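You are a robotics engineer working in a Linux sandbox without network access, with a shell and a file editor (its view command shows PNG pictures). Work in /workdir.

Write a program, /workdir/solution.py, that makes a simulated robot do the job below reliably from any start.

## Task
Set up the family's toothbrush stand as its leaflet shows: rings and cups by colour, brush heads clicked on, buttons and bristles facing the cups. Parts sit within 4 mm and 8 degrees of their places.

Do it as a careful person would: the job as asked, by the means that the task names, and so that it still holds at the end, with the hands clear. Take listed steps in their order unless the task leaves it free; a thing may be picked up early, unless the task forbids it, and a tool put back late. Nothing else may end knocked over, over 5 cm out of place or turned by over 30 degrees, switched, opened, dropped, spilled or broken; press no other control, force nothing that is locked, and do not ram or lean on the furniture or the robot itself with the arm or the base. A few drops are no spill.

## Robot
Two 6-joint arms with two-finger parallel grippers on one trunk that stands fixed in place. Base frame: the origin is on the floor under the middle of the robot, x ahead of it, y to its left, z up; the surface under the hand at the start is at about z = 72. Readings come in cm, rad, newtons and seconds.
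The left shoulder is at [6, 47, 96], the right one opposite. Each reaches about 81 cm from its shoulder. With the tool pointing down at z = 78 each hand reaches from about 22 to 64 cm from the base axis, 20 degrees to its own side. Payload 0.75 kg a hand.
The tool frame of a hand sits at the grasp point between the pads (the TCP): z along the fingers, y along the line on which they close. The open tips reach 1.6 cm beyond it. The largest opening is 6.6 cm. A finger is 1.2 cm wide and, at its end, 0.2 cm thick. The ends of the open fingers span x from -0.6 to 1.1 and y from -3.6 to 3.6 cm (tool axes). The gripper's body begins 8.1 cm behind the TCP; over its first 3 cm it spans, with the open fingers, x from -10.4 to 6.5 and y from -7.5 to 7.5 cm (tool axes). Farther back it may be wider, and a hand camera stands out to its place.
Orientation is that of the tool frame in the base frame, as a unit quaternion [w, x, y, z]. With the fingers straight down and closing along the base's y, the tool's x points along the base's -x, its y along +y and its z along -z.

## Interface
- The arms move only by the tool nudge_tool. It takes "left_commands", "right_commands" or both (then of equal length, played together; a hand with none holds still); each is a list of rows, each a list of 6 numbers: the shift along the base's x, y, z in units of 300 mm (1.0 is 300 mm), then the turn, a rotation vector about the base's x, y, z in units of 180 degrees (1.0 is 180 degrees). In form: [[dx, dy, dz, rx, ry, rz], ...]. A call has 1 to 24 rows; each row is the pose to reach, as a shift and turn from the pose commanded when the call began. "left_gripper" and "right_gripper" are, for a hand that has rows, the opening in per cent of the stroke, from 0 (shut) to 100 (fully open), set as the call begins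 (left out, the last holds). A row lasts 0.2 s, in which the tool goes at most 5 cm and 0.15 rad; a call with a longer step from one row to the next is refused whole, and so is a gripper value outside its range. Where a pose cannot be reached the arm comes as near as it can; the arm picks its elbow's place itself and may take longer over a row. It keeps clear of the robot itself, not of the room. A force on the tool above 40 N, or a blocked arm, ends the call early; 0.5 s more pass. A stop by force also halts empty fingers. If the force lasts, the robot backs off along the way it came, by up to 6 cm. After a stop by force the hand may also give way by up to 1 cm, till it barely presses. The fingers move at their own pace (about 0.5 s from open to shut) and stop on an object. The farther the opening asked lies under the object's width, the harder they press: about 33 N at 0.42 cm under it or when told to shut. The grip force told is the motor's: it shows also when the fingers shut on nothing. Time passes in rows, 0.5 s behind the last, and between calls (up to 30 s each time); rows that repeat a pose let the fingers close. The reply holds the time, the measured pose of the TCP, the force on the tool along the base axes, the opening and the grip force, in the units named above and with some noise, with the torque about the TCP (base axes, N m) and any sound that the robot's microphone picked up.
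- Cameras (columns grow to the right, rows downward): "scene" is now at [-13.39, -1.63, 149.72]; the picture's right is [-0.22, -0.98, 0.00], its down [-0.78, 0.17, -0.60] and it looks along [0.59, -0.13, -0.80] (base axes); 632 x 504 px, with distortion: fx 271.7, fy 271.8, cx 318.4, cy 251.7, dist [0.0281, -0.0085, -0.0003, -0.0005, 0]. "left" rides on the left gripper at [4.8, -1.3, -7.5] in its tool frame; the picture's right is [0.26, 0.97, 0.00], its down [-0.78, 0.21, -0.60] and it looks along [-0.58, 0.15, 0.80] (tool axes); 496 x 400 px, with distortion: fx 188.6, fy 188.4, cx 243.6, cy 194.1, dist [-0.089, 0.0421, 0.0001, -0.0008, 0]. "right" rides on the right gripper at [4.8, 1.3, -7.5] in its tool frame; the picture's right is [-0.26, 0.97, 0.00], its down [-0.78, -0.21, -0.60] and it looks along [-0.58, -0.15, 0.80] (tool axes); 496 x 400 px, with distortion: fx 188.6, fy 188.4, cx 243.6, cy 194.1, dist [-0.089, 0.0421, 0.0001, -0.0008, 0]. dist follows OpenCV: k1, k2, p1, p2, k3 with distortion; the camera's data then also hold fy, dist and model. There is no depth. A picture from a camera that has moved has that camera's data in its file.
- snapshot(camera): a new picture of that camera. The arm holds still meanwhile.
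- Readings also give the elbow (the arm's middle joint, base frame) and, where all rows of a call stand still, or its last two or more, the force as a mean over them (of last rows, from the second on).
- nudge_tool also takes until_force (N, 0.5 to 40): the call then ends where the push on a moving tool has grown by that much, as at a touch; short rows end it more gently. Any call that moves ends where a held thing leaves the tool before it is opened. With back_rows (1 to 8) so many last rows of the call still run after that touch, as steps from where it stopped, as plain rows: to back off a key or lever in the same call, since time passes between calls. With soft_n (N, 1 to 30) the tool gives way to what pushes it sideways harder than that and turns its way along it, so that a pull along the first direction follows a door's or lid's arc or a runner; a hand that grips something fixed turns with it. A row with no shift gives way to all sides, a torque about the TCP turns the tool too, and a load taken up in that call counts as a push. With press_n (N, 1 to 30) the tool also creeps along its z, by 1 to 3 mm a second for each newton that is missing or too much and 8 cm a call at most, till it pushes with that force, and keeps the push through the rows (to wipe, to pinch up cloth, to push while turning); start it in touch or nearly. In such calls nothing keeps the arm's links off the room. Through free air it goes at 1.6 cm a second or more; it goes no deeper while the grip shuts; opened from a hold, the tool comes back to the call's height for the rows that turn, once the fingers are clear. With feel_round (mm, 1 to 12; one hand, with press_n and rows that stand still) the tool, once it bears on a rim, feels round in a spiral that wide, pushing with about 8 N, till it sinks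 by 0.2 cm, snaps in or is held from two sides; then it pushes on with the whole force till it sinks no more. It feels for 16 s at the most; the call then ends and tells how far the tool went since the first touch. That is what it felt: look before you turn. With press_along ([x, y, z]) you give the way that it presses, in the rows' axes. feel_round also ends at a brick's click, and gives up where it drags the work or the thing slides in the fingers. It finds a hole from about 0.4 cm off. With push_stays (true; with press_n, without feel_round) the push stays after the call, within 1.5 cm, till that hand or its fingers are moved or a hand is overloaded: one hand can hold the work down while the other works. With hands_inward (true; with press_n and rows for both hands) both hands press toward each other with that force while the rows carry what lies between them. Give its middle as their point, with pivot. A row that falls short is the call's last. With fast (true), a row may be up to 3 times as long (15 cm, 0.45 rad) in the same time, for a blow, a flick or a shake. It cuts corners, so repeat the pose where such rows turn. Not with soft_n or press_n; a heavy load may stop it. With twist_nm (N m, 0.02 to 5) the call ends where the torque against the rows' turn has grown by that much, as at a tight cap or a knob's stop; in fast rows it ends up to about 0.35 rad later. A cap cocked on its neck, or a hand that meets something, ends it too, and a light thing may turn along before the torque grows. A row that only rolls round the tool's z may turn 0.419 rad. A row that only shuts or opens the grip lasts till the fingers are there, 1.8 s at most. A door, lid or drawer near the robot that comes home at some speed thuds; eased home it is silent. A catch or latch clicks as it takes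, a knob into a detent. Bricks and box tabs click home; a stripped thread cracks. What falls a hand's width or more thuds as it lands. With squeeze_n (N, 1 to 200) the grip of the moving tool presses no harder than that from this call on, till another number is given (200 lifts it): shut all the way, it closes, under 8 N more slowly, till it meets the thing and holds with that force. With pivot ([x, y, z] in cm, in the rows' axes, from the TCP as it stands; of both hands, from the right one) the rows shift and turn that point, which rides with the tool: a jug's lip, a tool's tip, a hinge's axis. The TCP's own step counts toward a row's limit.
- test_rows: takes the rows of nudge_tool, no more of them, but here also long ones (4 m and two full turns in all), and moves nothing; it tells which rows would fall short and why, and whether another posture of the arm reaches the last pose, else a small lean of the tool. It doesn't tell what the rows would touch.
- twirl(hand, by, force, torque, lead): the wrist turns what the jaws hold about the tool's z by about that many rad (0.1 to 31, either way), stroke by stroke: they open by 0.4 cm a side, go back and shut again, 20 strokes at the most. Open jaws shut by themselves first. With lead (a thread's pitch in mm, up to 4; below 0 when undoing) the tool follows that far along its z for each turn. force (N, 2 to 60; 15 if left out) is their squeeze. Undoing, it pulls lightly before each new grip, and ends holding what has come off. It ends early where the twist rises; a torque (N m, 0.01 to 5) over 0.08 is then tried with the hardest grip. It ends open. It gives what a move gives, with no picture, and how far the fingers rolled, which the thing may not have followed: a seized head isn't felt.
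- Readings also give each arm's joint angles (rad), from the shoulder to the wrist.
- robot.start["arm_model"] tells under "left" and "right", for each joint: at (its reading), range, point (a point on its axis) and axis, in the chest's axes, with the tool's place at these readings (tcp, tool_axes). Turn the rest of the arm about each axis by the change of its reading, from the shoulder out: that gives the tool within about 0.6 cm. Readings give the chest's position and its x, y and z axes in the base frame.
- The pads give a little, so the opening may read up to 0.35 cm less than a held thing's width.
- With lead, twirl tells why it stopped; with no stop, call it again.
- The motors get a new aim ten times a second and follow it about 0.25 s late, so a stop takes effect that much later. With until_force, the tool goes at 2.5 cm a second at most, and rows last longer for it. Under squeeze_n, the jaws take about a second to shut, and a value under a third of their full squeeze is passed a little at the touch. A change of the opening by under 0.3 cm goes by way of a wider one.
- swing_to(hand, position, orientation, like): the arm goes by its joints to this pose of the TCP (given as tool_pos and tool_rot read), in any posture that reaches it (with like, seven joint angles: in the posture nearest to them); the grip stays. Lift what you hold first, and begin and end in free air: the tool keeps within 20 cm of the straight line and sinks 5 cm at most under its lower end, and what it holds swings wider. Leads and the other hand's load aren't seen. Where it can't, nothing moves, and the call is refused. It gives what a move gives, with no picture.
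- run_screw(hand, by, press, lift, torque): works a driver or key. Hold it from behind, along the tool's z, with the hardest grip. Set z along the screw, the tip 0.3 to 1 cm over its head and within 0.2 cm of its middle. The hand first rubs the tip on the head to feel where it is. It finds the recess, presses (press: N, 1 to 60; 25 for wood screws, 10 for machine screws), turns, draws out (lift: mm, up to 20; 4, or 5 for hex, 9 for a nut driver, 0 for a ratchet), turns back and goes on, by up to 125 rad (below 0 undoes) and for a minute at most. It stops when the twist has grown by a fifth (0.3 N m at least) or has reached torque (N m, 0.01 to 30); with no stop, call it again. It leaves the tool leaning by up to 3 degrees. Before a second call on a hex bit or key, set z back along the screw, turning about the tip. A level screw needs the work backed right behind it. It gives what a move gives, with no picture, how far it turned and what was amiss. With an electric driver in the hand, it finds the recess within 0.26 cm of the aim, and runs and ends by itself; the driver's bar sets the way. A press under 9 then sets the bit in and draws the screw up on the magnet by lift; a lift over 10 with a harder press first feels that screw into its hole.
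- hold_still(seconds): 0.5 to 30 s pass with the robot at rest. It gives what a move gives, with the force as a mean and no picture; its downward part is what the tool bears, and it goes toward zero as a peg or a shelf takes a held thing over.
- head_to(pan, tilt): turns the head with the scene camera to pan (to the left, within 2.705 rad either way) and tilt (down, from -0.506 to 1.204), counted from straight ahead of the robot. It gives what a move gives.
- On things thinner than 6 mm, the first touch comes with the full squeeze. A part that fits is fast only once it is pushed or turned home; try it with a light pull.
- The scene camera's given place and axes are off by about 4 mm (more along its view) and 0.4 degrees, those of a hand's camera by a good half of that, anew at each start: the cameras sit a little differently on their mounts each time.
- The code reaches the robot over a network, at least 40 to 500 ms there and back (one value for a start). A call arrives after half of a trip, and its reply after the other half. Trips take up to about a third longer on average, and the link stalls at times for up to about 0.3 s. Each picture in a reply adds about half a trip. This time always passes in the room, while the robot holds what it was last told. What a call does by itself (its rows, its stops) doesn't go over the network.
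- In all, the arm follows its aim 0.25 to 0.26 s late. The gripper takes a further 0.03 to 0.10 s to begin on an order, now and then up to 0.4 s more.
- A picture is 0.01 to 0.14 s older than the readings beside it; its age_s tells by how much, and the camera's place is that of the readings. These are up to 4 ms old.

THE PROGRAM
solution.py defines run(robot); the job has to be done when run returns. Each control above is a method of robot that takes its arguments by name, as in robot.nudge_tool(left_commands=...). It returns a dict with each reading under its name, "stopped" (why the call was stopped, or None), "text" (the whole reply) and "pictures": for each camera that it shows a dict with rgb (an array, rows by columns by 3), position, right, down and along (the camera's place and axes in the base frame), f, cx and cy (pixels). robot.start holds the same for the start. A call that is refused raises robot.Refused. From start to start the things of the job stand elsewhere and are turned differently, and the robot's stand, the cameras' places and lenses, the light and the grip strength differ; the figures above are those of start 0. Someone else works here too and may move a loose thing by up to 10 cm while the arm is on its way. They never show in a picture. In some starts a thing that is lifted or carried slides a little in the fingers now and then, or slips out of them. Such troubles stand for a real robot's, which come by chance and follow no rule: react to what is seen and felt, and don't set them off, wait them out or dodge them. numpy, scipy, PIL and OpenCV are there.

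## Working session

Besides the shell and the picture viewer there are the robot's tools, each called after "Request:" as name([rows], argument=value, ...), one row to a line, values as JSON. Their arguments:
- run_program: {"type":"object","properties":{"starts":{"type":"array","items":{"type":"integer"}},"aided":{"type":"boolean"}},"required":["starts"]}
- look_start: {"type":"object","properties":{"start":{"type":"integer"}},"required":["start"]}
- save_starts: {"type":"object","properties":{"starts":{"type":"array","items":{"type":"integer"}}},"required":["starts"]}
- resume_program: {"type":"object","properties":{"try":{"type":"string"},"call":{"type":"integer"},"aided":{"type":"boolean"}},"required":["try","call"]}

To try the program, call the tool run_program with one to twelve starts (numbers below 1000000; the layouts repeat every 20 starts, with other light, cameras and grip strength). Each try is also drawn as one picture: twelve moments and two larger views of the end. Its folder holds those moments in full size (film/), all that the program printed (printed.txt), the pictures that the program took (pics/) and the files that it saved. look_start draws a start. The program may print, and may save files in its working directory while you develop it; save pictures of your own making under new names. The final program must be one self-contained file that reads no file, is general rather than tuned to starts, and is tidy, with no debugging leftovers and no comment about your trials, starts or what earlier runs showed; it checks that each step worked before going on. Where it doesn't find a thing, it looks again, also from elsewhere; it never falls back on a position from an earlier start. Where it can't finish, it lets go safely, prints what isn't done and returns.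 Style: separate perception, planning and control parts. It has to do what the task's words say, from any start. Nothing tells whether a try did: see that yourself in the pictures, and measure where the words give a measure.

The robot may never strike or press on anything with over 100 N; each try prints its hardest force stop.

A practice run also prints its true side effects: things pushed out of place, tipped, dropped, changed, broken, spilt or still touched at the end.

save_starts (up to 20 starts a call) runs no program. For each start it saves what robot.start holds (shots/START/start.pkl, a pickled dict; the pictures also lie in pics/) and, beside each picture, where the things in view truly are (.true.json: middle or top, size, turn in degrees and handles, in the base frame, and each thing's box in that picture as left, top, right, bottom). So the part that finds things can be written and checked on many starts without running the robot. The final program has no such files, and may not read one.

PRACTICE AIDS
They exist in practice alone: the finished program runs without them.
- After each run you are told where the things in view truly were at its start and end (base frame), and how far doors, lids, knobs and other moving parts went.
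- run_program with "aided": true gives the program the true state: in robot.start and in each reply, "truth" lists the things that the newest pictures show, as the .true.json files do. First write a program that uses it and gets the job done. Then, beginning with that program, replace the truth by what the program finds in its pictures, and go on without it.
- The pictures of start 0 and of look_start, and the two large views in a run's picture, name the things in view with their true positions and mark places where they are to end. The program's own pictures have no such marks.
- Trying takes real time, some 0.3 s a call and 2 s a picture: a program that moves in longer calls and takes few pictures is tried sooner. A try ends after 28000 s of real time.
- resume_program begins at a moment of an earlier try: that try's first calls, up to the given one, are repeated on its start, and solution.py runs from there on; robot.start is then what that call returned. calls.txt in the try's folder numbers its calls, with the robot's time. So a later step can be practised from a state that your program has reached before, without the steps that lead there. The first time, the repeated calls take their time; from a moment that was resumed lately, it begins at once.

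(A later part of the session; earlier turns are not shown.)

```bash
cd /workdir; wc -l src/*.py; cat src/a_head.py src/b_geometry.py src/bb_shapes.py
```

```text
    15 src/a_head.py
   163 src/b_geometry.py
   309 src/bb_shapes.py
   227 src/c_camera.py
   160 src/d_fit.py
   230 src/e_find.py
   363 src/f_plan.py
   199 src/g_control.py
   357 src/h_task.py
  2023 total
"""Sets up the family toothbrush stand: handles, name rings, brush heads, toothpaste, cups.

Lengths are in cm and angles in rad.  A pose is a 4 x 4 matrix in the base frame.
"""
import copy
import itertools
from collections import namedtuple
from functools import cache, cached_property

import cv2
import numpy as np
from scipy.spatial import ConvexHull
from scipy.spatial.distance import cdist
from scipy.spatial.transform import Rotation


# ======================================================================================
# Geometry and kinematics
# ======================================================================================

UP = np.array([0.0, 0.0, 1.0])
SIDES = ("left", "right")
STROKE = 6.6
rad = np.radians


class Trouble(Exception):
    """A step did not go as planned; what is known has to be checked again."""


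def unit(v):
    return v / np.maximum(np.linalg.norm(v, axis=-1, keepdims=True), 1e-12)


def wrap(angle):
    return (angle + np.pi) % (2 * np.pi) - np.pi


def rotation(vector):
    return cv2.Rodrigues(np.asarray(vector, float))[0]


def rotation_vector(matrix):
    return Rotation.from_matrix(matrix).as_rotvec()


def make_pose(position=(0, 0, 0), turn=None):
    pose = np.eye(4)
    pose[:3, 3] = position
    if turn is not None:
        pose[:3, :3] = turn
    return pose


def upright(position, yaw=0.0):
    return make_pose(position, rotation(UP * yaw))


def inverse(pose):
    return make_pose(-pose[:3, :3].T @ pose[:3, 3], pose[:3, :3].T)


def apply(pose, points):
    return np.asarray(points) @ pose[:3, :3].T + pose[:3, 3]


def shifted(pose, shift):
    pose = pose.copy()
    pose[..., :3, 3] += shift
    return pose


def twist(six):
    return make_pose(six[:3], rotation(six[3:]))


def difference(goal, pose):
    """Shift and turn, in the base's axes, that take pose to goal."""
    return np.r_[goal[:3, 3] - pose[:3, 3], rotation_vector(goal[:3, :3] @ pose[:3, :3].T)]


def between(a, b, share):
    step = difference(b, a) * share
    return make_pose(a[:3, 3] + step[:3], rotation(step[3:]) @ a[:3, :3])


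def yaw_of(pose):
    return np.arctan2(pose[1, 0] - pose[0, 1], pose[0, 0] + pose[1, 1])


def lean_of(pose):
    return np.arccos(np.clip(pose[2, 2], -1, 1))


def hand_turn(heading, tilt, roll=0.0):
    """Tool axes with the fingers tilted from straight down toward a compass heading."""
    return rotation(UP * heading) @ rotation([0, -tilt, 0]) @ np.diag([-1.0, 1.0, -1.0]) @ rotation(UP * roll)


class Chain:
    """Kinematics of one arm: three joints to a spherical wrist."""

    JOINTS = [0, 1, 3, 4, 5, 6]

    def __init__(self, model, chest):
        self.at = np.array(model["at"])[self.JOINTS]
        self.limits = np.array(model["range"])[self.JOINTS]
        self.points = apply(chest, np.array(model["point"])[self.JOINTS])
        self.axes = unit(np.array(model["axis"])[self.JOINTS]) @ chest[:3, :3].T
        axes = Rotation.from_matrix(np.array(model["tool_axes"]).T).as_matrix()
        self.tool = chest @ make_pose(model["tcp"], axes)
        self.tool, self.points, self.axes = self.frames(np.zeros(6))
        self.at = np.zeros(6)

    @property
    def shoulder(self):
        return self.points[1]

    def moved(self, shift):
        chain = copy.copy(self)
        chain.tool, chain.points = shifted(self.tool, shift), self.points + shift
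        return chain

    def frames(self, q):
        """The tool's pose, and a point on and the direction of each joint's axis."""
        turn, shift = np.eye(3), np.zeros(3)
        points, axes = np.empty((6, 3)), np.empty((6, 3))
        for i in range(6):
            points[i], axes[i] = turn @ self.points[i] + shift, turn @ self.axes[i]
            step = rotation(axes[i] * (q[i] - self.at[i]))
            turn, shift = step @ turn, step @ (shift - points[i]) + points[i]
        return make_pose(shift, turn) @ self.tool, points, axes

    def forward(self, q):
        return self.frames(q)[0]

    def jacobian(self, q, point):
        _, points, axes = self.frames(q)
        return np.vstack([np.cross(axes, point - points).T, axes.T])

    def solve(self, poses):
        """Joint angles for tool poses, with the elbow up and the wrist bent down; NaN out of reach."""
        upper, fore = self.points[2] - self.shoulder, self.points[4] - self.points[2]
        a, b, lead = np.linalg.norm(upper), np.linalg.norm(fore), np.arctan2(upper[0], upper[2])
        wrist = poses[..., :3, :] @ (inverse(self.tool) @ np.r_[self.points[4], 1]) - self.shoulder
        span = np.linalg.norm(wrist, axis=-1)
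        span = np.where((span > 12) & (span < a + b - 0.01), span, np.nan)
        heading = np.arctan2(wrist[..., 1], wrist[..., 0])
        bend = np.arccos((span ** 2 - a * a - b * b) / (2 * a * b))
        pitch = np.arccos(wrist[..., 2] / span) - np.arctan2(b * np.sin(bend), a + b * np.cos(bend))
        cos, sin = np.cos(heading)[..., None], np.sin(heading)[..., None]
        x, y = cos * poses[..., 0, :] + sin * poses[..., 1, :], cos * poses[..., 1, :] - sin * poses[..., 0, :]
        cos, sin = np.cos(pitch + bend)[..., None], np.sin(pitch + bend)[..., None]
        x, z = cos * x - sin * poses[..., 2, :], sin * x + cos * poses[..., 2, :]
        q = [heading, pitch - lead, bend + lead, np.arctan2(y[..., 2], x[..., 2]),
             np.arccos(np.clip(z[..., 2], -1, 1)), np.arctan2(z[..., 1], -z[..., 0])]
        return np.stack(q, -1) * np.sign(self.axes.sum(axis=1))

    def strain(self, q):
        """How near joint angles come to a stretched arm, a straight wrist or a limit; infinite if too near."""
        upper = self.points[2] - self.shoulder
        room = np.stack([q[..., 2] - np.arctan2(upper[0], upper[2]) - 0.25, q[..., 4] - 0.2, 2.0 - np.abs(q[..., 3]),
                         (q - self.limits[:, 0]).min(axis=-1) - 0.1, (self.limits[:, 1] - q).min(axis=-1) - 0.1], -1)
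        cost = (np.maximum(1 - room / 0.45, 0) ** 2).sum(axis=-1) * 3 + 0.15 * q[..., 3] ** 2
        return np.where((room > 0).all(axis=-1), cost, np.inf)

    def refine(self, pose, q):
        """The exact joint angles for a pose that lies close to the one of q."""
        for _ in range(8):
            now = self.forward(q)
            error = difference(pose, now)
            if np.abs(error).max() < 1e-5:
                break
            jacobian = self.jacobian(q, now[:3, 3])
            jacobian[3:] *= 20
            error[3:] *= 20
            q = q + np.linalg.solve(jacobian.T @ jacobian + 1e-2 * np.eye(6), jacobian.T @ error)
        return q


# ======================================================================================
# The shapes of the parts and of the gripper
# ======================================================================================

def circle(centre, radius, count=36):
    """Points of a level circle, and their tangents."""
    angle = (np.arange(count) + 0.5) * 2 * np.pi / count
    spoke = np.c_[np.cos(angle), np.sin(angle), np.zeros(count)]
    return centre + radius * spoke, np.cross(UP, spoke)


def line(a, b, count):
    a, b = np.array(a, float), np.array(b, float)
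    share = (np.arange(count)[:, None] + 0.5) / count
    return a + (b - a) * share, np.tile(unit(b - a), (count, 1))


def join(curves):
    return tuple(np.vstack(part) for part in zip(*curves))


class Shape:
    """A stack of oval sections along z, with its foot at the origin and its front toward +x.

    A section is (z, radius) or (z, half depth, half width, forward offset).  rims are the
    circles (z, radius) and seams the straight lines that show as edges besides the outline.
    plain is the range of z in which the shape is smooth and of one colour.
    """

    def __init__(self, kind, sections, rims=(), seams=(), bore=None, step=0.25, plain=(0, 99), mark=None):
        self.kind, self.bore, self.plain, self.mark = kind, bore, plain, mark
        self.sections = np.array([s if len(s) == 4 else (s[0], s[1], s[1], 0) for s in sections], float)
        self.height = self.sections[-1, 0]
        self.radius = (self.sections[:, 1:3].max(axis=1) + np.abs(self.sections[:, 3])).max()
        self.middle = UP * self.height / 2
        self.extent = np.hypot(self.radius, self.height / 2)
        rows, slopes = [], []
        for low, high in zip(self.sections, self.sections[1:]):
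            if high[0] - low[0] > 0.3 and low[0] < plain[1]:
                count = max(3, int((high[0] - low[0]) / step))
                rows += [low + (high - low) * (i + 0.7) / (count + 0.4) for i in range(count)]
                slopes += [(high - low) / (high[0] - low[0])] * count
        self.rows, self.slopes = np.array(rows), np.array(slopes)
        self.creases = join([circle(UP * z, r, int(16 + 14 * r)) for z, r in rims] + [line(*s) for s in seams])
        self.cloud = self.skin(np.linspace(0, self.height, int(self.height / 0.6) + 2), int(4 + 7 * self.radius))

    def section_at(self, z):
        return [np.interp(z, self.sections[:, 0], self.sections[:, i]) for i in (1, 2, 3)]

    def skin(self, heights, count):
        angle = np.arange(count) * 2 * np.pi / count
        depth, width, offset = (v[:, None] for v in self.section_at(np.asarray(heights)))
        x, y = offset + depth * np.cos(angle), width * np.sin(angle)
        return np.stack([x, y, np.asarray(heights)[:, None] + 0 * x], -1).reshape(-1, 3)

    def distance(self, points):
        """About how far points lie outside the shape, taken as filled."""
        z = points[..., 2]
        best = np.inf
        for level in (z, z - 0.8):
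            level = np.clip(level, 0, self.height)
            depth, width, offset = self.section_at(level)
            x, y = points[..., 0] - offset, points[..., 1]
            side = np.hypot(x, y) * (1 - 1 / np.maximum(np.hypot(x / depth, y / width), 1e-6))
            side = np.where(side > 0, np.minimum(side, np.hypot(x, np.maximum(np.abs(y) - width, 0))), side)
            gap = np.abs(z - level)
            best = np.minimum(best, np.where(gap > 0, np.hypot(np.maximum(side, 0), gap), side))
        return best

    def contains(self, points, hollow, skin=0.04):
        z = points[..., 2]
        depth, width, offset = self.section_at(z)
        x, y = points[..., 0] - offset, points[..., 1]
        solid = (z > skin) & (z < self.height - skin) & (np.hypot(x / (depth - skin), y / (width - skin)) < 1)
        if hollow and self.bore:
            solid &= np.hypot(x, y) > np.interp(z, *zip(*self.bore)) + skin * (z > self.bore[0][0])
        return solid

    def hides(self, points, eye):
        """Which of the points the shape hides from the eye; both in the shape's frame."""
        way = unit(eye - points)
        reach = 2 * self.extent * np.linspace(0.1, 1, 40) ** 2
        own = np.linalg.norm(points - self.middle, axis=1).max() < self.extent + 0.1
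        if not own:
            level = np.maximum((way[:, :2] ** 2).sum(axis=1), 1e-6)
            nearest = np.clip(-(points[:, :2] * way[:, :2]).sum(axis=1) / level, 0, None)
            reach = nearest[:, None] + np.linspace(-1, 1, 15) * self.radius / np.sqrt(level)[:, None]
            reach = np.clip(reach, 0.15, np.linalg.norm(eye - points, axis=1)[:, None])
        return self.contains(points[:, None] + way[:, None] * np.atleast_2d(reach)[..., None], own).any(axis=1)

    def outline(self, eye):
        """Where the sight lines from the eye graze the shape: points and tangents."""
        z, depth, width, offset = self.rows.T
        _, d_depth, d_width, d_offset = self.slopes.T
        angle = np.linspace(0, 2 * np.pi, 49)[:, None]
        cos, sin, rise = np.cos(angle), np.sin(angle), eye[2] - z
        facing = (width * cos * (eye[0] - offset - depth * cos - (d_offset + d_depth * cos) * rise)
                  + depth * sin * (eye[1] - width * sin - d_width * sin * rise))
        k, i = np.nonzero(facing[:-1] * facing[1:] < 0)
        at = (k + facing[k, i] / (facing[k, i] - facing[k + 1, i])) * 2 * np.pi / 48
        cos, sin = np.cos(at), np.sin(at)
        points = np.c_[offset[i] + depth[i] * cos, width[i] * sin, z[i]]
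        return points, unit(np.c_[d_offset[i] + d_depth[i] * cos, d_width[i] * sin, np.ones(len(i))])

    def edges(self, eye):
        points, tangents = join([self.outline(eye), self.creases])
        seen = ~self.hides(points, eye)
        return points[seen], tangents[seen]


class Mark:
    """Patches of another colour that tell a part's front.

    Patches and what may hide them are boxes (back, front, half width, height, half height).  tone rates
    pixels from 0 to 1 as being of the mark, within a window (half width, half height, distance from the axis).
    """

    def __init__(self, patches, others, window, tone):
        back, front, width, z, half = np.array(patches + others).T
        self.walls = np.array([np.c_[back, -width, z - half], np.c_[front, width, z + half]])
        self.patches, self.window, self.tone = len(patches), window, tone
        self.middle = UP * z[:self.patches].mean()

    def seen(self, eye, points):
        """Whether the sight lines through the points first meet a patch; all in the part's frame."""
        near, far = (self.walls - eye)[:, :, None, None] / (points - eye + 1e-9)
        enter, leave = np.minimum(near, far).max(axis=-1), np.maximum(near, far).min(axis=-1)
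        enter[enter > leave] = np.inf
        return enter[:self.patches].min(axis=0) < enter[self.patches:].min(axis=0)


class Stand:
    """The stand, with its origin at the mouth of the middle socket and the cups' wells toward -x."""

    PLACES = (12.35, 5.15, -5.15, -12.35)
    SOCKET_FLOOR, DECK, WELL_FLOOR, TRAY, TABLE = -1.7, -1.0, -1.6, -2.3, -3.2
    FRONT, LABELS, WELLS, STEP, BACK, HALF_WIDTH = -11.3, -10.0, -6.4, -2.9, 2.8, 16.0
    middle = np.array([-3.0, 0, 0])

    def __init__(self):
        curves = [circle((0, 0, 0), 1.77)]
        for y in self.PLACES:
            curves += [circle((0, y, 0), 1.57), circle((0, y, 0), 1.96), circle((self.WELLS, y, self.DECK), 2.5)]
            corners = [(self.LABELS + 0.6 * a, y + 2.2 * b, self.DECK) for a, b in ((1, 1), (1, -1), (-1, -1), (-1, 1))]
            curves += [line(a, b, 8) for a, b in zip(corners, corners[1:] + corners)]
        self.creases = join(curves)

    def top(self, points, margin=0.0):
        x, inside = points[..., 0], np.abs(points[..., 1]) < self.HALF_WIDTH + margin
        inside &= (x > self.FRONT - margin) & (x < self.BACK + margin)
        return np.where(inside, np.where(x > self.STEP - margin, 0, self.DECK), -np.inf)

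    def edges(self, eye):
        return self.creases


COLOURS = ("blue", "pink", "green", "yellow")
STAND = Stand()
SHOULDER, NECK_TOP, CAP = 11.75, 12.65, 2.5
BUTTON = Mark([(1.15, 1.28, 0.5, 8.3, 0.28), (1.15, 1.28, 0.3, 8.3, 0.5)], [(-0.9, 0.9, 0.9, 8.3, 3), (-1.2, 1.2, 0.45, 8.3, 3)],
              (0.95, 1.0, 0.8), lambda rgb: 2.2 - 2.8 * rgb.sum(axis=-1) / np.percentile(rgb.sum(axis=-1) + 1, 75))
BRISTLES = Mark([(0.33, 1.2, 0.45, z, 0.17) for z in (6.2, 6.9)],
                [(-0.3, 0.33, 0.6, 6.5, 1.1), (0.33, 1.2, 0.45, 6.55, 0.17)] + [(0.33, 1.2, 0.27, z, 0.17) for z in (5.85, 7.25)],
                (1.7, 1.5, 0), lambda rgb: 4.2 * np.log((rgb[..., 2] + 25) / (rgb[..., 0] + 25)) - 0.46)
HANDLE = Shape("handle", [(0, 1.27), (8, 1.27), (10.4, 1.22), (SHOULDER - 0.1, 1.15), (SHOULDER, 1.1), (SHOULDER + 0.01, 0.66),
                          (NECK_TOP - 0.12, 0.66), (NECK_TOP, 0.52), (NECK_TOP + 0.01, 0.18), (14.4, 0.18)],
               rims=[(0.03, 1.26), (SHOULDER - 0.05, 1.14), (SHOULDER + 0.02, 0.66), (NECK_TOP - 0.06, 0.6)], mark=BUTTON)
RING = Shape("ring", [(0, 1.16), (0.9, 1.16)], rims=[(0.02, 1.15), (0.88, 1.15), (0.8, 0.72)],
             bore=[(0, 0.72), (0.8, 0.72), (0.9, 0.82)], step=0.2)
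HEAD = Shape("head", [(0, 0.69), (1.85, 0.69), (3, 0.54), (4.1, 0.33), (5.3, 0.29), (5.5, 0.8, 0.6, 0.5), (7.3, 0.8, 0.6, 0.5),
                      (7.6, 0.25)], rims=[(0.02, 0.68)], step=0.2, plain=(0, 5.3), mark=BRISTLES)
TUBE = Shape("tube", [(0, 1.5), (CAP, 1.5), (4, 1.42, 1.56, 0), (8, 0.92, 1.9, 0), (12.7, 0.1, 2.25, 0)],
             rims=[(0.02, 1.49), (CAP, 1.5)], seams=[((0, -2.1, 12.7), (0, 2.1, 12.7), 16)], step=0.35, plain=(CAP, 12.7))
CUP = Shape("cup", [(0, 2.25), (7.8, 2.9)], rims=[(0.02, 2.24), (7.77, 2.9), (7.8, 2.72)],
            bore=[(0.3, -1), (0.31, 2.1), (7.8, 2.72)], step=0.3)


class Hand:
    """The gripper at a pose, as convex pieces."""

    FINGER = [[(x, y, 1.55) for x in (-0.12, 0.87) for y in (0, 0.15)]
              + [(1.45, 0, -1.2), (-0.65, 0, -1.2), (2.05, 0.35, -4.1), (1.95, 2.35, -3.9), (-1.6, 0.5, -6.1), (-1.6, 2.5, -6.1)],
              [(x, y, z) for x, z in ((2, -4), (2.5, -4.5), (2.7, -5.1), (2.5, -5.7), (2, -6.1), (-1, -6)) for y in (0.45, 2.5)],
              [(x, y, z) for x in (-1.5, 2) for y in (0.6, 2.65) for z in (-6, -8.5)]]
    PAD = [(x, y, z) for x in (-0.6, 0.9) for y in (0, 0.25) for z in (1.55, -1.2)]
    BODY = [((-3.2, 2.7), (-7.5, 7.5), (-8.1, -12)), ((-3.5, 3.5), (-4, 4), (-12, -16)),
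            ((-12.4, -3), (-2.5, 2.5), (-9, -15)), ((2.7, 6.5), (-3, 3), (-7.3, -10.5))]

    def __init__(self, tool, opening):
        self.tool, self.back = tool, inverse(tool)
        self.planes, self.firsts, corners = self.pieces(round(opening, 1))
        self.corners, self.opening = apply(tool, corners), opening

    def balls(self):
        """Balls (x, y, z, radius) that cover the hand."""
        balls = [(0.3, side * (self.opening / 2 + y), z, r) for side in (-1, 1) for y, z, r in ((0.3, 0, 1.6), (1, -3, 2.3), (1.5, -6.5, 3))]
        balls = np.array(balls + [(0, y, -10, 4.3) for y in (-5, 0, 5)] + [(4.6, 0, -9, 3.9), (-6, 0, -12, 4.5), (-10, 0, -12, 4.5), (0, 0, -15, 4.5)])
        return np.c_[apply(self.tool, balls[:, :3]), balls[:, 3]]

    @classmethod
    def fingers(cls, opening, more=()):
        return [(np.array(piece) + [0, opening / 2, 0]) * [1, side, 1] for piece in cls.FINGER + list(more) for side in (-1, 1)]

    @classmethod
    @cache
    def pieces(cls, opening):
        pieces = cls.fingers(opening, [cls.PAD]) + [np.array(list(itertools.product(*box))) for box in cls.BODY]
        planes = [np.unique(ConvexHull(piece).equations.round(4), axis=0) for piece in pieces]
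        return np.vstack(planes), np.cumsum([0] + [len(p) for p in planes[:-1]]), np.vstack(pieces)

    def heights(self, points):
        return apply(self.back, points) @ self.planes[:, :3].T + self.planes[:, 3]

    def distance(self, points):
        return np.maximum.reduceat(self.heights(points), self.firsts, axis=1).min(axis=1)

    def hides(self, points, eye):
        a, b = self.heights(points) - 0.08, self.heights(eye[None]) - 0.08
        cut = a / (a - b + 1e-9)
        enter = np.maximum.reduceat(np.where(a > 0, np.where(b > 0, 2, cut), 0), self.firsts, axis=1)
        leave = np.minimum.reduceat(np.where((b > 0) & (a <= 0), cut, 1), self.firsts, axis=1)
        return (enter < leave).any(axis=1)


class Balls:
    """Something bulky, such as an arm, as balls (x, y, z, radius)."""

    def __init__(self, balls):
        self.centres, self.radii = balls[:, :3], balls[:, 3]

    def hides(self, points, eye):
        way, offsets = points - eye, self.centres - eye
        share = np.clip(way @ offsets.T / (way ** 2).sum(axis=1)[:, None], 0, 1)
        return (np.linalg.norm(share[..., None] * way[:, None] - offsets, axis=-1) < self.radii).any(axis=1)


# ======================================================================================
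# What is known of the table
# ======================================================================================

class Part:
    """A thing of the job.  Its pose is None while it isn't found; place is its index on the stand.

    It is seated once it was seen to sit right, and faint if it doesn't show well from afar.
    """

    def __init__(self, shape, colour, pose=None, place=None):
        self.shape, self.colour, self.pose, self.place = shape, colour, pose, place
        self.seated = self.clicked = self.faint = False
        self.tries = 0

    def __str__(self):
        return self.shape.kind if self.colour == "pale" else f"{self.colour} {self.shape.kind}"

    @property
    def middle(self):
        return apply(self.pose, self.shape.middle)

    @property
    def cloud(self):
        return apply(self.pose, self.shape.cloud)

    def distance(self, points):
        return self.shape.distance(apply(inverse(self.pose), points))

    def hides(self, points, eye):
        back = inverse(self.pose)
        return self.shape.hides(apply(back, points), apply(back, eye))


class World:
    """The stand, the tray, the parts, and points on everything else that stands about."""

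    def __init__(self):
        self.stand = self.tray = self.tray_size = None
        self.clutter = self.pins = np.zeros((0, 3))
        self.parts = ([Part(HANDLE, "pale") for _ in COLOURS] + [Part(RING, c, place=i) for i, c in enumerate(COLOURS)]
                      + [Part(HEAD, "pale") for _ in COLOURS] + [Part(TUBE, "orange", place=0)]
                      + [Part(CUP, c, place=i) for i, c in enumerate(COLOURS)])

    def known(self, *but):
        return [part for part in self.parts if part.pose is not None and part not in but]

    def seated(self, shape, place):
        return next((p for p in self.parts if p.shape is shape and p.seated and p.place == place), None)

    def inside_tray(self, points):
        """How far within the tray's edge the points lie."""
        return (self.tray_size - np.abs(apply(inverse(self.tray), points)[..., :2])).min(axis=-1)

    def ground(self, points, margin=0.0):
        """The height of the table, the tray or the stand under the points."""
        below = np.where(self.inside_tray(points) > -margin, STAND.TRAY, STAND.TABLE)
        return self.stand[2, 3] + np.maximum(below, STAND.top(apply(inverse(self.stand), points), margin))

    def hides(self, points, eye):
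        """Points in a socket or a well are out of sight."""
        return points[:, 2] < self.stand[2, 3] + STAND.top(apply(inverse(self.stand), points)) - 0.25

    def goal(self, shape, place, bearer=None):
        """Where a part belongs, by the pose of what bears it: its handle or else the stand."""
        if shape in (RING, HEAD):
            handle = self.seated(HANDLE, place).pose if bearer is None else bearer
            return upright(apply(handle, UP * (SHOULDER if shape is RING else NECK_TOP)), yaw_of(self.stand) + np.pi)
        y = STAND.PLACES[place]
        foot = {HANDLE: (0, y, STAND.SOCKET_FLOOR), TUBE: (0, 0, STAND.SOCKET_FLOOR), CUP: (STAND.WELLS, y, STAND.WELL_FLOOR)}
        return (self.stand if bearer is None else bearer) @ upright(foot[shape], np.pi)
```

```bash
cd /workdir; cat src/c_camera.py src/d_fit.py
```

```text
# ======================================================================================
# Perception: cameras and their calibration
# ======================================================================================

TINTS = ("unseen",) + COLOURS + ("orange", "wood", "pale", "mat", "other")


def sample(image, pixels, method=cv2.INTER_LINEAR):
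    grid = np.asarray(pixels, np.float32)
    flat = grid.reshape(-1, 2)
    padded = np.zeros((len(flat) // 512 + 1, 512, 2), np.float32)
    padded.reshape(-1, 2)[:len(flat)] = flat
    values = cv2.remap(image, padded, None, method, borderMode=cv2.BORDER_REPLICATE)
    return values.reshape(padded.size // 2, -1)[:len(flat)].reshape(grid.shape[:-1] + image.shape[2:])


def given_pose(picture):
    axes = np.array([picture["right"], picture["down"], picture["along"]], float).T
    return make_pose(picture["position"], Rotation.from_matrix(axes).as_matrix())


class Eye:
    """A camera and the errors of its given pose: its seat and, on an arm, the joints' zeros and the base's place."""

    def __init__(self, picture, model=None, tool=None):
        self.model, self.gain = model, np.ones(3)
        self.mount = inverse(tool) @ given_pose(picture) if model else None
        self.spread = np.repeat([0.15, 0.004, 0.04, 0.04, 0.4] if model else [0.4, 0.007], 3)
        self.correct(np.zeros(len(self.spread)))

    def correct(self, errors):
        self.errors, self.zeros = errors, errors[6:12]
        self.chain = self.model.moved(errors[12:]) if self.model else None
        self.seat = self.mount @ twist(errors[:6]) if self.model else None


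class View:
    """One picture, with its lens model and its corrected pose."""

    def __init__(self, picture, eye, joints=None, opening=None):
        self.rgb = np.ascontiguousarray(picture["rgb"], np.uint8)
        self.eye, self.opening, self.given = eye, opening, given_pose(picture)
        self.focal = picture["f"]
        self.matrix = np.array([[picture["f"], 0, picture["cx"]],
                                [0, picture.get("fy", picture["f"]), picture["cy"]], [0, 0, 1.0]])
        self.distortion = np.array(picture.get("dist", np.zeros(5)), float)
        self.joints = eye.model.refine(self.given @ inverse(eye.mount), joints) if eye.model else None
        self.features, self.screens = None, []
        self.doubt = 0.03 if eye.chain else 0.15
        self.update()

    def update(self):
        eye = self.eye
        if eye.chain:
            self.tool = eye.chain.forward(self.joints + eye.zeros)
            self.pose = self.tool @ eye.seat
        else:
            self.pose = self.given @ twist(eye.errors)
        self.position = self.pose[:3, 3]

    def moved(self, shift, doubt):
        view = copy.copy(self)
        view.pose, view.position, view.doubt = shifted(self.pose, shift), self.position + shift, doubt
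        return view

    def sensitivity(self):
        """How the camera shifts and turns with each of its eye's errors."""
        seat = np.kron(np.eye(2), self.pose[:3, :3])
        if not self.eye.chain:
            return seat
        return np.hstack([seat, self.eye.chain.jacobian(self.joints + self.eye.zeros, self.position), np.eye(6, 3)])

    def project(self, points):
        """Pixels of points; those behind or far beside the camera land outside the picture."""
        local = (np.asarray(points) - self.position) @ self.pose[:3, :3]
        depth = np.maximum(local[..., 2], 1e-3)
        x, y = np.clip(local[..., 0] / depth, -3, 3), np.clip(local[..., 1] / depth, -3, 3)
        k1, k2, p1, p2, k3 = self.distortion
        r2 = x * x + y * y
        near = np.minimum(r2, 3.5)
        gain = 1 + near * (k1 + near * (k2 + near * k3))
        u = x * gain + 2 * p1 * x * y + p2 * (r2 + 2 * x * x)
        v = y * gain + p1 * (r2 + 2 * y * y) + 2 * p2 * x * y
        return np.stack([self.matrix[0, 0] * u + self.matrix[0, 2], self.matrix[1, 1] * v + self.matrix[1, 2]], -1)

    def local_rays(self, pixels):
        pixels = np.asarray(pixels, float).reshape(-1, 1, 2)
        flat = cv2.undistortPointsIter(pixels, self.matrix, self.distortion, None, None, (3, 25, 1e-8))
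        return unit(np.c_[flat.reshape(-1, 2), np.ones(len(pixels))])

    def rays(self, pixels):
        return self.local_rays(pixels) @ self.pose[:3, :3].T

    def on_level(self, pixels, z):
        rays = self.rays(pixels)
        return self.position + rays * ((z - self.position[2]) / np.minimum(rays[:, 2:], -1e-3))

    def shows(self, pixels):
        """Which pixels lie in the picture and clear of the camera's own fingers."""
        height, width = self.rgb.shape[:2]
        u, v = np.rint(pixels[..., 0]).astype(int), np.rint(pixels[..., 1]).astype(int)
        inside = (u >= 2) & (v >= 2) & (u < width - 2) & (v < height - 2)
        return inside & ~self.blocked[np.clip(v, 0, height - 1), np.clip(u, 0, width - 1)]

    def sees(self, points, screens=()):
        seen = self.shows(self.project(points))
        for screen in self.screens + list(screens):
            if seen.any():
                seen[seen] = ~screen.hides(points[seen], self.position)
        return seen

    @cached_property
    def balanced(self):
        return self.rgb * self.eye.gain.astype(np.float32)

    @cached_property
    def tints(self):
        """For each pixel, its index in TINTS."""
        smooth = cv2.GaussianBlur(self.balanced, (0, 0), 0.6)
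        hue, saturation, value = cv2.split(cv2.cvtColor(smooth / 255, cv2.COLOR_RGB2HSV))
        warm = smooth[..., 0] > 0.95 * smooth[..., 2]
        rules = {"unseen": self.blocked | (value < 0.13),
                 "blue": (hue > 195) & (hue < 240) & (saturation > 0.26),
                 "pink": ((hue > 305) | (hue < 10)) & (saturation > 0.2),
                 "green": (hue > 90) & (hue < 170) & (saturation > 0.22),
                 "yellow": (hue < 68) & ((hue > 39) & (saturation > 0.4) | (hue > 34) & (saturation > 0.72)),
                 "orange": (hue < 32) & (saturation > 0.62),
                 "wood": (hue > 18) & (hue < 50) & (saturation > np.where(value > 0.72, 0.17, 0.27)),
                 "pale": (saturation < 0.27) & (value > 0.36) & (warm | (value > 0.66)),
                 "mat": (saturation < 0.18) & (value > 0.28) & ~warm,
                 "other": np.ones_like(warm)}
        tints = np.select([rules[name] for name in TINTS], range(len(TINTS))).astype(np.uint8)
        tints[[0, -1]] = tints[:, [0, -1]] = 0
        return tints

    def tints_at(self, points):
        return sample(self.tints, self.project(points), cv2.INTER_NEAREST)

    @cached_property
    def blocked(self):
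        mask = np.zeros(self.rgb.shape[:2], np.uint8)
        if self.eye.chain:
            for corners in Hand.fingers(self.opening):
                wires = [np.linspace(a, b, 8) for a, b in itertools.combinations(corners, 2)]
                local = apply(inverse(self.eye.seat), np.vstack(wires))
                local = local[local[:, 2] > 0.3 * np.linalg.norm(local, axis=1)]
                if len(local) > 2:
                    hull = cv2.convexHull((local[:, :2] / local[:, 2:]).astype(np.float32))[:, 0]
                    rim = np.linspace(hull, np.roll(hull, -1, axis=0), 6, axis=1).reshape(-1, 2)
                    pixels = self.project(apply(self.pose, np.c_[rim, np.ones(len(rim))]))
                    cv2.fillPoly(mask, [np.rint(pixels).astype(np.int32)], 1)
        return cv2.dilate(mask, np.ones((5, 5))) > 0

    @cached_property
    def gradients(self):
        smooth = cv2.GaussianBlur(self.rgb.astype(np.float32), (0, 0), 0.5)
        return [cv2.Scharr(smooth, cv2.CV_32F, dx, 1 - dx, scale=1 / 32) for dx in (1, 0)]


class Calibration:
    """Finds the eyes' errors from features that several pictures share."""

    def __init__(self, eyes):
        self.eyes = list(eyes)
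        self.views, self.pairs = [], []
        self.sift = cv2.SIFT_create(nfeatures=900, contrastThreshold=0.012)

    def add(self, view, partners=None):
        gray = cv2.cvtColor(view.rgb, cv2.COLOR_RGB2GRAY)
        mask = cv2.erode((~view.blocked).astype(np.uint8), np.ones((9, 9))) if view.eye.chain else None
        keys, words = self.sift.detectAndCompute(gray, mask)
        if words is None or len(keys) < 10:
            return
        rays = view.local_rays(np.array([k.pt for k in keys]) - 0.25)
        noise = np.maximum(1.0, np.array([k.size for k in keys]) / 4) * 0.3 / view.focal * np.sqrt(rays[:, 2] ** 3)
        view.features = rays, np.sqrt(words / words.sum(axis=1, keepdims=True)), noise
        alike = sorted(self.views, key=lambda v: -v.pose[:3, 2] @ view.pose[:3, 2]
                       + np.linalg.norm(v.position - view.position) / 60)
        for other in alike[:partners]:
            if np.linalg.norm(other.position - view.position) > 2.5:
                self.match(view, other)
        self.views.append(view)

    def match(self, a, b):
        likeness = a.features[1] @ b.features[1].T
        rows, best = np.arange(len(likeness)), likeness.argmax(axis=1)
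        mutual = likeness.argmax(axis=0)[best] == rows
        first = 1.0001 - likeness[rows, best]
        likeness[rows, best] = 0
        good = mutual & (first < 0.6 * (1.0001 - likeness.max(axis=1)))
        i, j = rows[good], best[good]
        if len(i) >= 12:
            self.pairs.append((a, b, a.features[0][i], b.features[0][j], np.hypot(a.features[2][i], b.features[2][j])))

    def solve(self, slack=60.0):
        """Makes matched rays meet; slack is the first tolerance, in units of the features' noise."""
        ends = np.cumsum([len(e.errors) for e in self.eyes])
        part = {e: slice(end - len(e.errors), end) for e, end in zip(self.eyes, ends)}
        prior = np.concatenate([e.spread for e in self.eyes]) ** -2.0
        for step in range(int(np.log(slack) / np.log(1.3)) + 6):
            scale = max(1.5, slack / 1.3 ** step)
            errors = np.concatenate([e.errors for e in self.eyes])
            hessian, gradient, agreeing = np.diag(prior), prior * errors, dict.fromkeys(self.eyes, 0)
            moves = {v: v.sensitivity() for v in self.views}
            for a, b, rays_a, rays_b, noise in self.pairs:
                ra, rb, base = rays_a @ a.pose[:3, :3].T, rays_b @ b.pose[:3, :3].T, b.position - a.position
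                normal_a, normal_b, cross = np.cross(base, ra), np.cross(rb, base), np.cross(ra, rb)
                norm = np.sqrt((normal_a ** 2 + normal_b ** 2).sum(axis=1) / 2 + 0.01 * base @ base) * noise
                miss = cross @ base / norm
                rows = np.zeros((len(miss), len(errors)))
                along = cross - np.outer(cross @ base, base) / (base @ base)
                rows[:, part[a.eye]] += np.c_[-along, np.cross(ra, normal_b)] @ moves[a]
                rows[:, part[b.eye]] += np.c_[along, np.cross(rb, normal_a)] @ moves[b]
                rows /= norm[:, None]
                weight = 0.3 / (1 + (miss / scale) ** 2) ** 2 / max(1.0, scale / 4) ** 2
                hessian += rows.T @ (rows * weight[:, None])
                gradient += rows.T @ (miss * weight)
                for eye in {a.eye, b.eye}:
                    agreeing[eye] += int((np.abs(miss) < 2).sum())
            errors -= np.linalg.solve(hessian, gradient)
            for eye in self.eyes:
                eye.correct(errors[part[eye]].copy())
            for view in self.views:
                view.update()
        return agreeing


# ======================================================================================
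# Perception: fitting a shape's edges to pictures
# ======================================================================================

def freedom(shift, turn, axes=np.eye(3)):
    """The expected shifts and turns along and about three axes, as columns of six numbers."""
    columns = np.kron(np.eye(2), axes) * np.r_[np.broadcast_to(shift, 3), np.broadcast_to(turn, 3)]
    return columns[:, np.abs(columns).sum(axis=0) > 0]


class Traces:
    """The picture edges found across each edge point of a shape, in one view."""

    STEP = 0.5

    def __init__(self, view, shape, pose, pivot, columns, reach, screens):
        points, tangents = shape.edges(apply(inverse(pose), view.position))
        points, tangents = apply(pose, points), tangents @ pose[:3, :3].T
        seen = view.sees(points, screens)
        points, tangents = points[seen], tangents[seen]
        self.view, self.count, self.pixels = view, len(points), view.project(points)
        if self.count < 6:
            return
        along = unit(view.project(points + 0.01 * tangents) - self.pixels)
        self.normals = along[:, ::-1] * [1, -1]
        slope = np.stack([((view.project(points + 0.01 * axis) - self.pixels) * self.normals).sum(axis=1) / 0.01
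                          for axis in np.eye(3)], -1)
        spoke = points - pose[:3, 3]
        spoke -= 0.9 * np.outer(spoke @ pose[:3, 2] - getattr(shape, "height", 0) / 2, pose[:3, 2])
        outward = np.sign((slope * spoke).sum(axis=1))
        self.rows = np.c_[slope, np.cross(points - pivot, slope)] @ columns
        self.nuisance = np.c_[slope * view.doubt, outward * 0.2]
        reach = np.clip(reach * np.median(np.linalg.norm(self.rows, axis=1)), 2, 40)
        self.offsets = np.arange(-int(reach / self.STEP) - 1, int(reach / self.STEP) + 2) * self.STEP
        spots = self.pixels[:, None] + self.normals[:, None] * self.offsets[:, None]
        gx, gy = (sample(g, spots, cv2.INTER_CUBIC) for g in view.gradients)
        across = np.linalg.norm(gx * self.normals[:, :1, None] + gy * self.normals[:, 1:, None], axis=2)
        slant = np.linalg.norm(gx * along[:, :1, None] + gy * along[:, 1:, None], axis=2)
        left, mid, right = across[:, :-2], across[:, 1:-1], across[:, 2:]
        peak = (mid >= left) & (mid > right) & view.shows(spots[:, 1:-1])
        clean = np.maximum(mid - 1.2 * slant[:, 1:-1] - 1.5, 0) * peak
        self.strength = clean / (clean + 5)
        self.places = self.offsets[1:-1] + self.STEP * (right - left) / np.maximum(2 * (2 * mid - left - right), 1e-6) * peak

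    def table(self, width):
        """For each point and each offset, how well a picture edge lies there."""
        table = self.strength.copy()
        for k in range(1, min(int(2.5 * width / self.STEP) + 1, table.shape[1])):
            fall = np.exp(-0.5 * (k * self.STEP / width) ** 2)
            table[:, k:] = np.maximum(table[:, k:], self.strength[:, :-k] * fall)
            table[:, :-k] = np.maximum(table[:, :-k], self.strength[:, k:] * fall)
        return np.pad(table, ((0, 0), (1, 1)))

    def score(self, table, trials):
        index = np.clip(np.rint((trials @ self.rows.T - self.offsets[0]) / self.STEP), 0, table.shape[1] - 1)
        return table[np.arange(self.count), index.astype(int)].sum(axis=1)

    def nearest(self, expected, width):
        """The edge that best answers each point: its offset and its weight."""
        merit = self.strength * np.exp(-0.5 * ((self.places - expected[:, None]) / width) ** 2)
        best = (np.arange(self.count), merit.argmax(axis=1))
        return self.places[best], merit[best]


class Fit:
    """Moves a shape, within its freedom, till its edges lie on those in the views."""

    def __init__(self, shape, pose, views, columns, pivot=None, screens=(), search=True):
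        self.pose, self.support, self.count, self.slips = pose, 0.0, 0, {}
        self.covariance = columns @ columns.T
        pivot = apply(pose, shape.middle) if pivot is None else np.asarray(pivot)
        value = np.zeros(columns.shape[1])
        for reach in ((2.5, 0.6) if search else ()) + (0, 0, 0):
            traces = [Traces(v, shape, self.pose, pivot + columns[:3] @ value, columns, reach, screens) for v in views]
            self.traces = [t for t in traces if t.count >= 6]
            if not self.traces:
                self.pose, self.support, self.count, self.slips = pose, 0.0, 0, {}
                return
            value = value + (self.search(value, reach / 2.5) if reach else self.settle(value))
            move = columns @ value
            self.pose = make_pose(pivot + move[:3], rotation(move[3:])) @ make_pose(-pivot) @ pose
        self.covariance = columns @ np.linalg.inv(self.hessian) @ columns.T

    @property
    def spread(self):
        return np.sqrt(np.linalg.eigvalsh(self.covariance[:3, :3])[-1])

    def aligned(self, view):
        """The view, shifted so that the shape lies just where the view shows it."""
        return view.moved(-self.slips[view], 0.02) if view in self.slips else view

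    def search(self, value, size):
        """Random trials round the best few so far, in ever closer rounds."""
        chance = np.random.default_rng(0)
        best = np.zeros((1, len(value)))
        scale = np.median(np.concatenate([np.linalg.norm(t.rows, axis=1) for t in self.traces]))
        sway = np.sqrt(np.mean(np.vstack([t.rows for t in self.traces]) ** 2, axis=0))
        for share in (1.2, 0.4, 0.2, 0.1, 0.05):
            width = float(np.clip(0.2 * share * size * scale, 0.6, 2.0))
            steps = np.minimum(size, share * size * scale / np.maximum(sway, 1e-6)) if share < 1 else share * size
            trials = np.repeat(best, 500 // len(best) * (3 if share > 1 else 1), axis=0)
            trials = np.vstack([best, trials + chance.normal(size=trials.shape) * steps])
            merit = sum(t.score(t.table(width), trials) for t in self.traces) / sum(t.count for t in self.traces)
            merit -= 0.008 * ((trials + value) ** 2).sum(axis=1)
            best = trials[np.argsort(-merit)[:12]]
        return best[0]

    def settle(self, value):
        """Weighted least squares; each view may be off as a whole by its doubt."""
        step, slips = np.zeros(len(value)), [np.zeros(4) for _ in self.traces]
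        for width in (1.3, 0.9, 0.7):
            hessian, gradient, parts, self.merits = np.eye(len(value)), -value.copy(), [], []
            for trace, slip in zip(self.traces, slips):
                place, weight = trace.nearest(trace.rows @ step + trace.nuisance @ slip, width)
                self.merits.append(weight)
                weight = weight / 0.6 ** 2
                own = np.linalg.inv(np.eye(4) + trace.nuisance.T @ (trace.nuisance * weight[:, None]))
                shared = trace.rows.T @ (trace.nuisance * weight[:, None])
                pull = trace.nuisance.T @ (place * weight)
                hessian += trace.rows.T @ (trace.rows * weight[:, None]) - shared @ own @ shared.T
                gradient += trace.rows.T @ (place * weight) - shared @ own @ pull
                parts.append((own, shared, pull))
            step = np.linalg.solve(hessian, gradient)
            slips = [own @ (pull - shared.T @ step) for own, shared, pull in parts]
        self.hessian, self.count = hessian, sum(t.count for t in self.traces)
        self.support = float(np.concatenate(self.merits).mean())
        self.slips = {t.view: slip[:3] * t.view.doubt for t, slip in zip(self.traces, slips)}
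        return step


def turn_to_mark(shape, pose, views, screens=(), reach=np.pi):
    """Turns a pose about its axis till the shape's mark lies as in the views; also gives how well it does."""
    mark, back, patches = shape.mark, inverse(pose), []
    across, upward = (np.arange(-half, half + 0.01, 0.08) for half in mark.window[:2])
    for view in views:
        eye = apply(back, view.position)
        side = unit(np.cross(UP, eye - mark.middle))
        rise = np.cross(unit(eye - mark.middle), side)
        points = mark.middle + across[:, None] * side + upward[:, None, None] * rise
        points = points + np.cross(side, UP) * mark.window[2]
        seen = view.sees(apply(pose, points).reshape(-1, 3), screens).reshape(points.shape[:2])
        if seen.mean() > 0.5:
            pixel = np.linalg.norm(eye - mark.middle) / view.focal
            tone = np.clip(mark.tone(sample(view.balanced, view.project(apply(pose, points)))), 0, 1)
            patches.append((eye, points, tone, seen / (pixel + 0.05) ** 2, 0.6 * pixel / 0.08))

    def merit(angle):
        turn, shared, own = rotation(UP * angle), 0.0, 1e-9
        for eye, points, tone, weight, blur in patches:
            paint = cv2.GaussianBlur(mark.seen(eye @ turn, points @ turn).astype(np.float32), (0, 0), blur)
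            shared, own = shared + (2 * paint * tone * weight).sum(), own + ((paint ** 2 + tone ** 2) * weight).sum()
        return shared / own

    coarse = max(np.arange(-reach, reach + 0.01, rad(10)), key=merit)
    angles = coarse + rad(np.arange(-12, 13, 2))
    merits = np.array([merit(angle) for angle in angles])
    weights = np.maximum(merits - merits.max() + 0.02, 0)
    return pose @ upright((0, 0, 0), angles @ weights / weights.sum()), merits.max()
```

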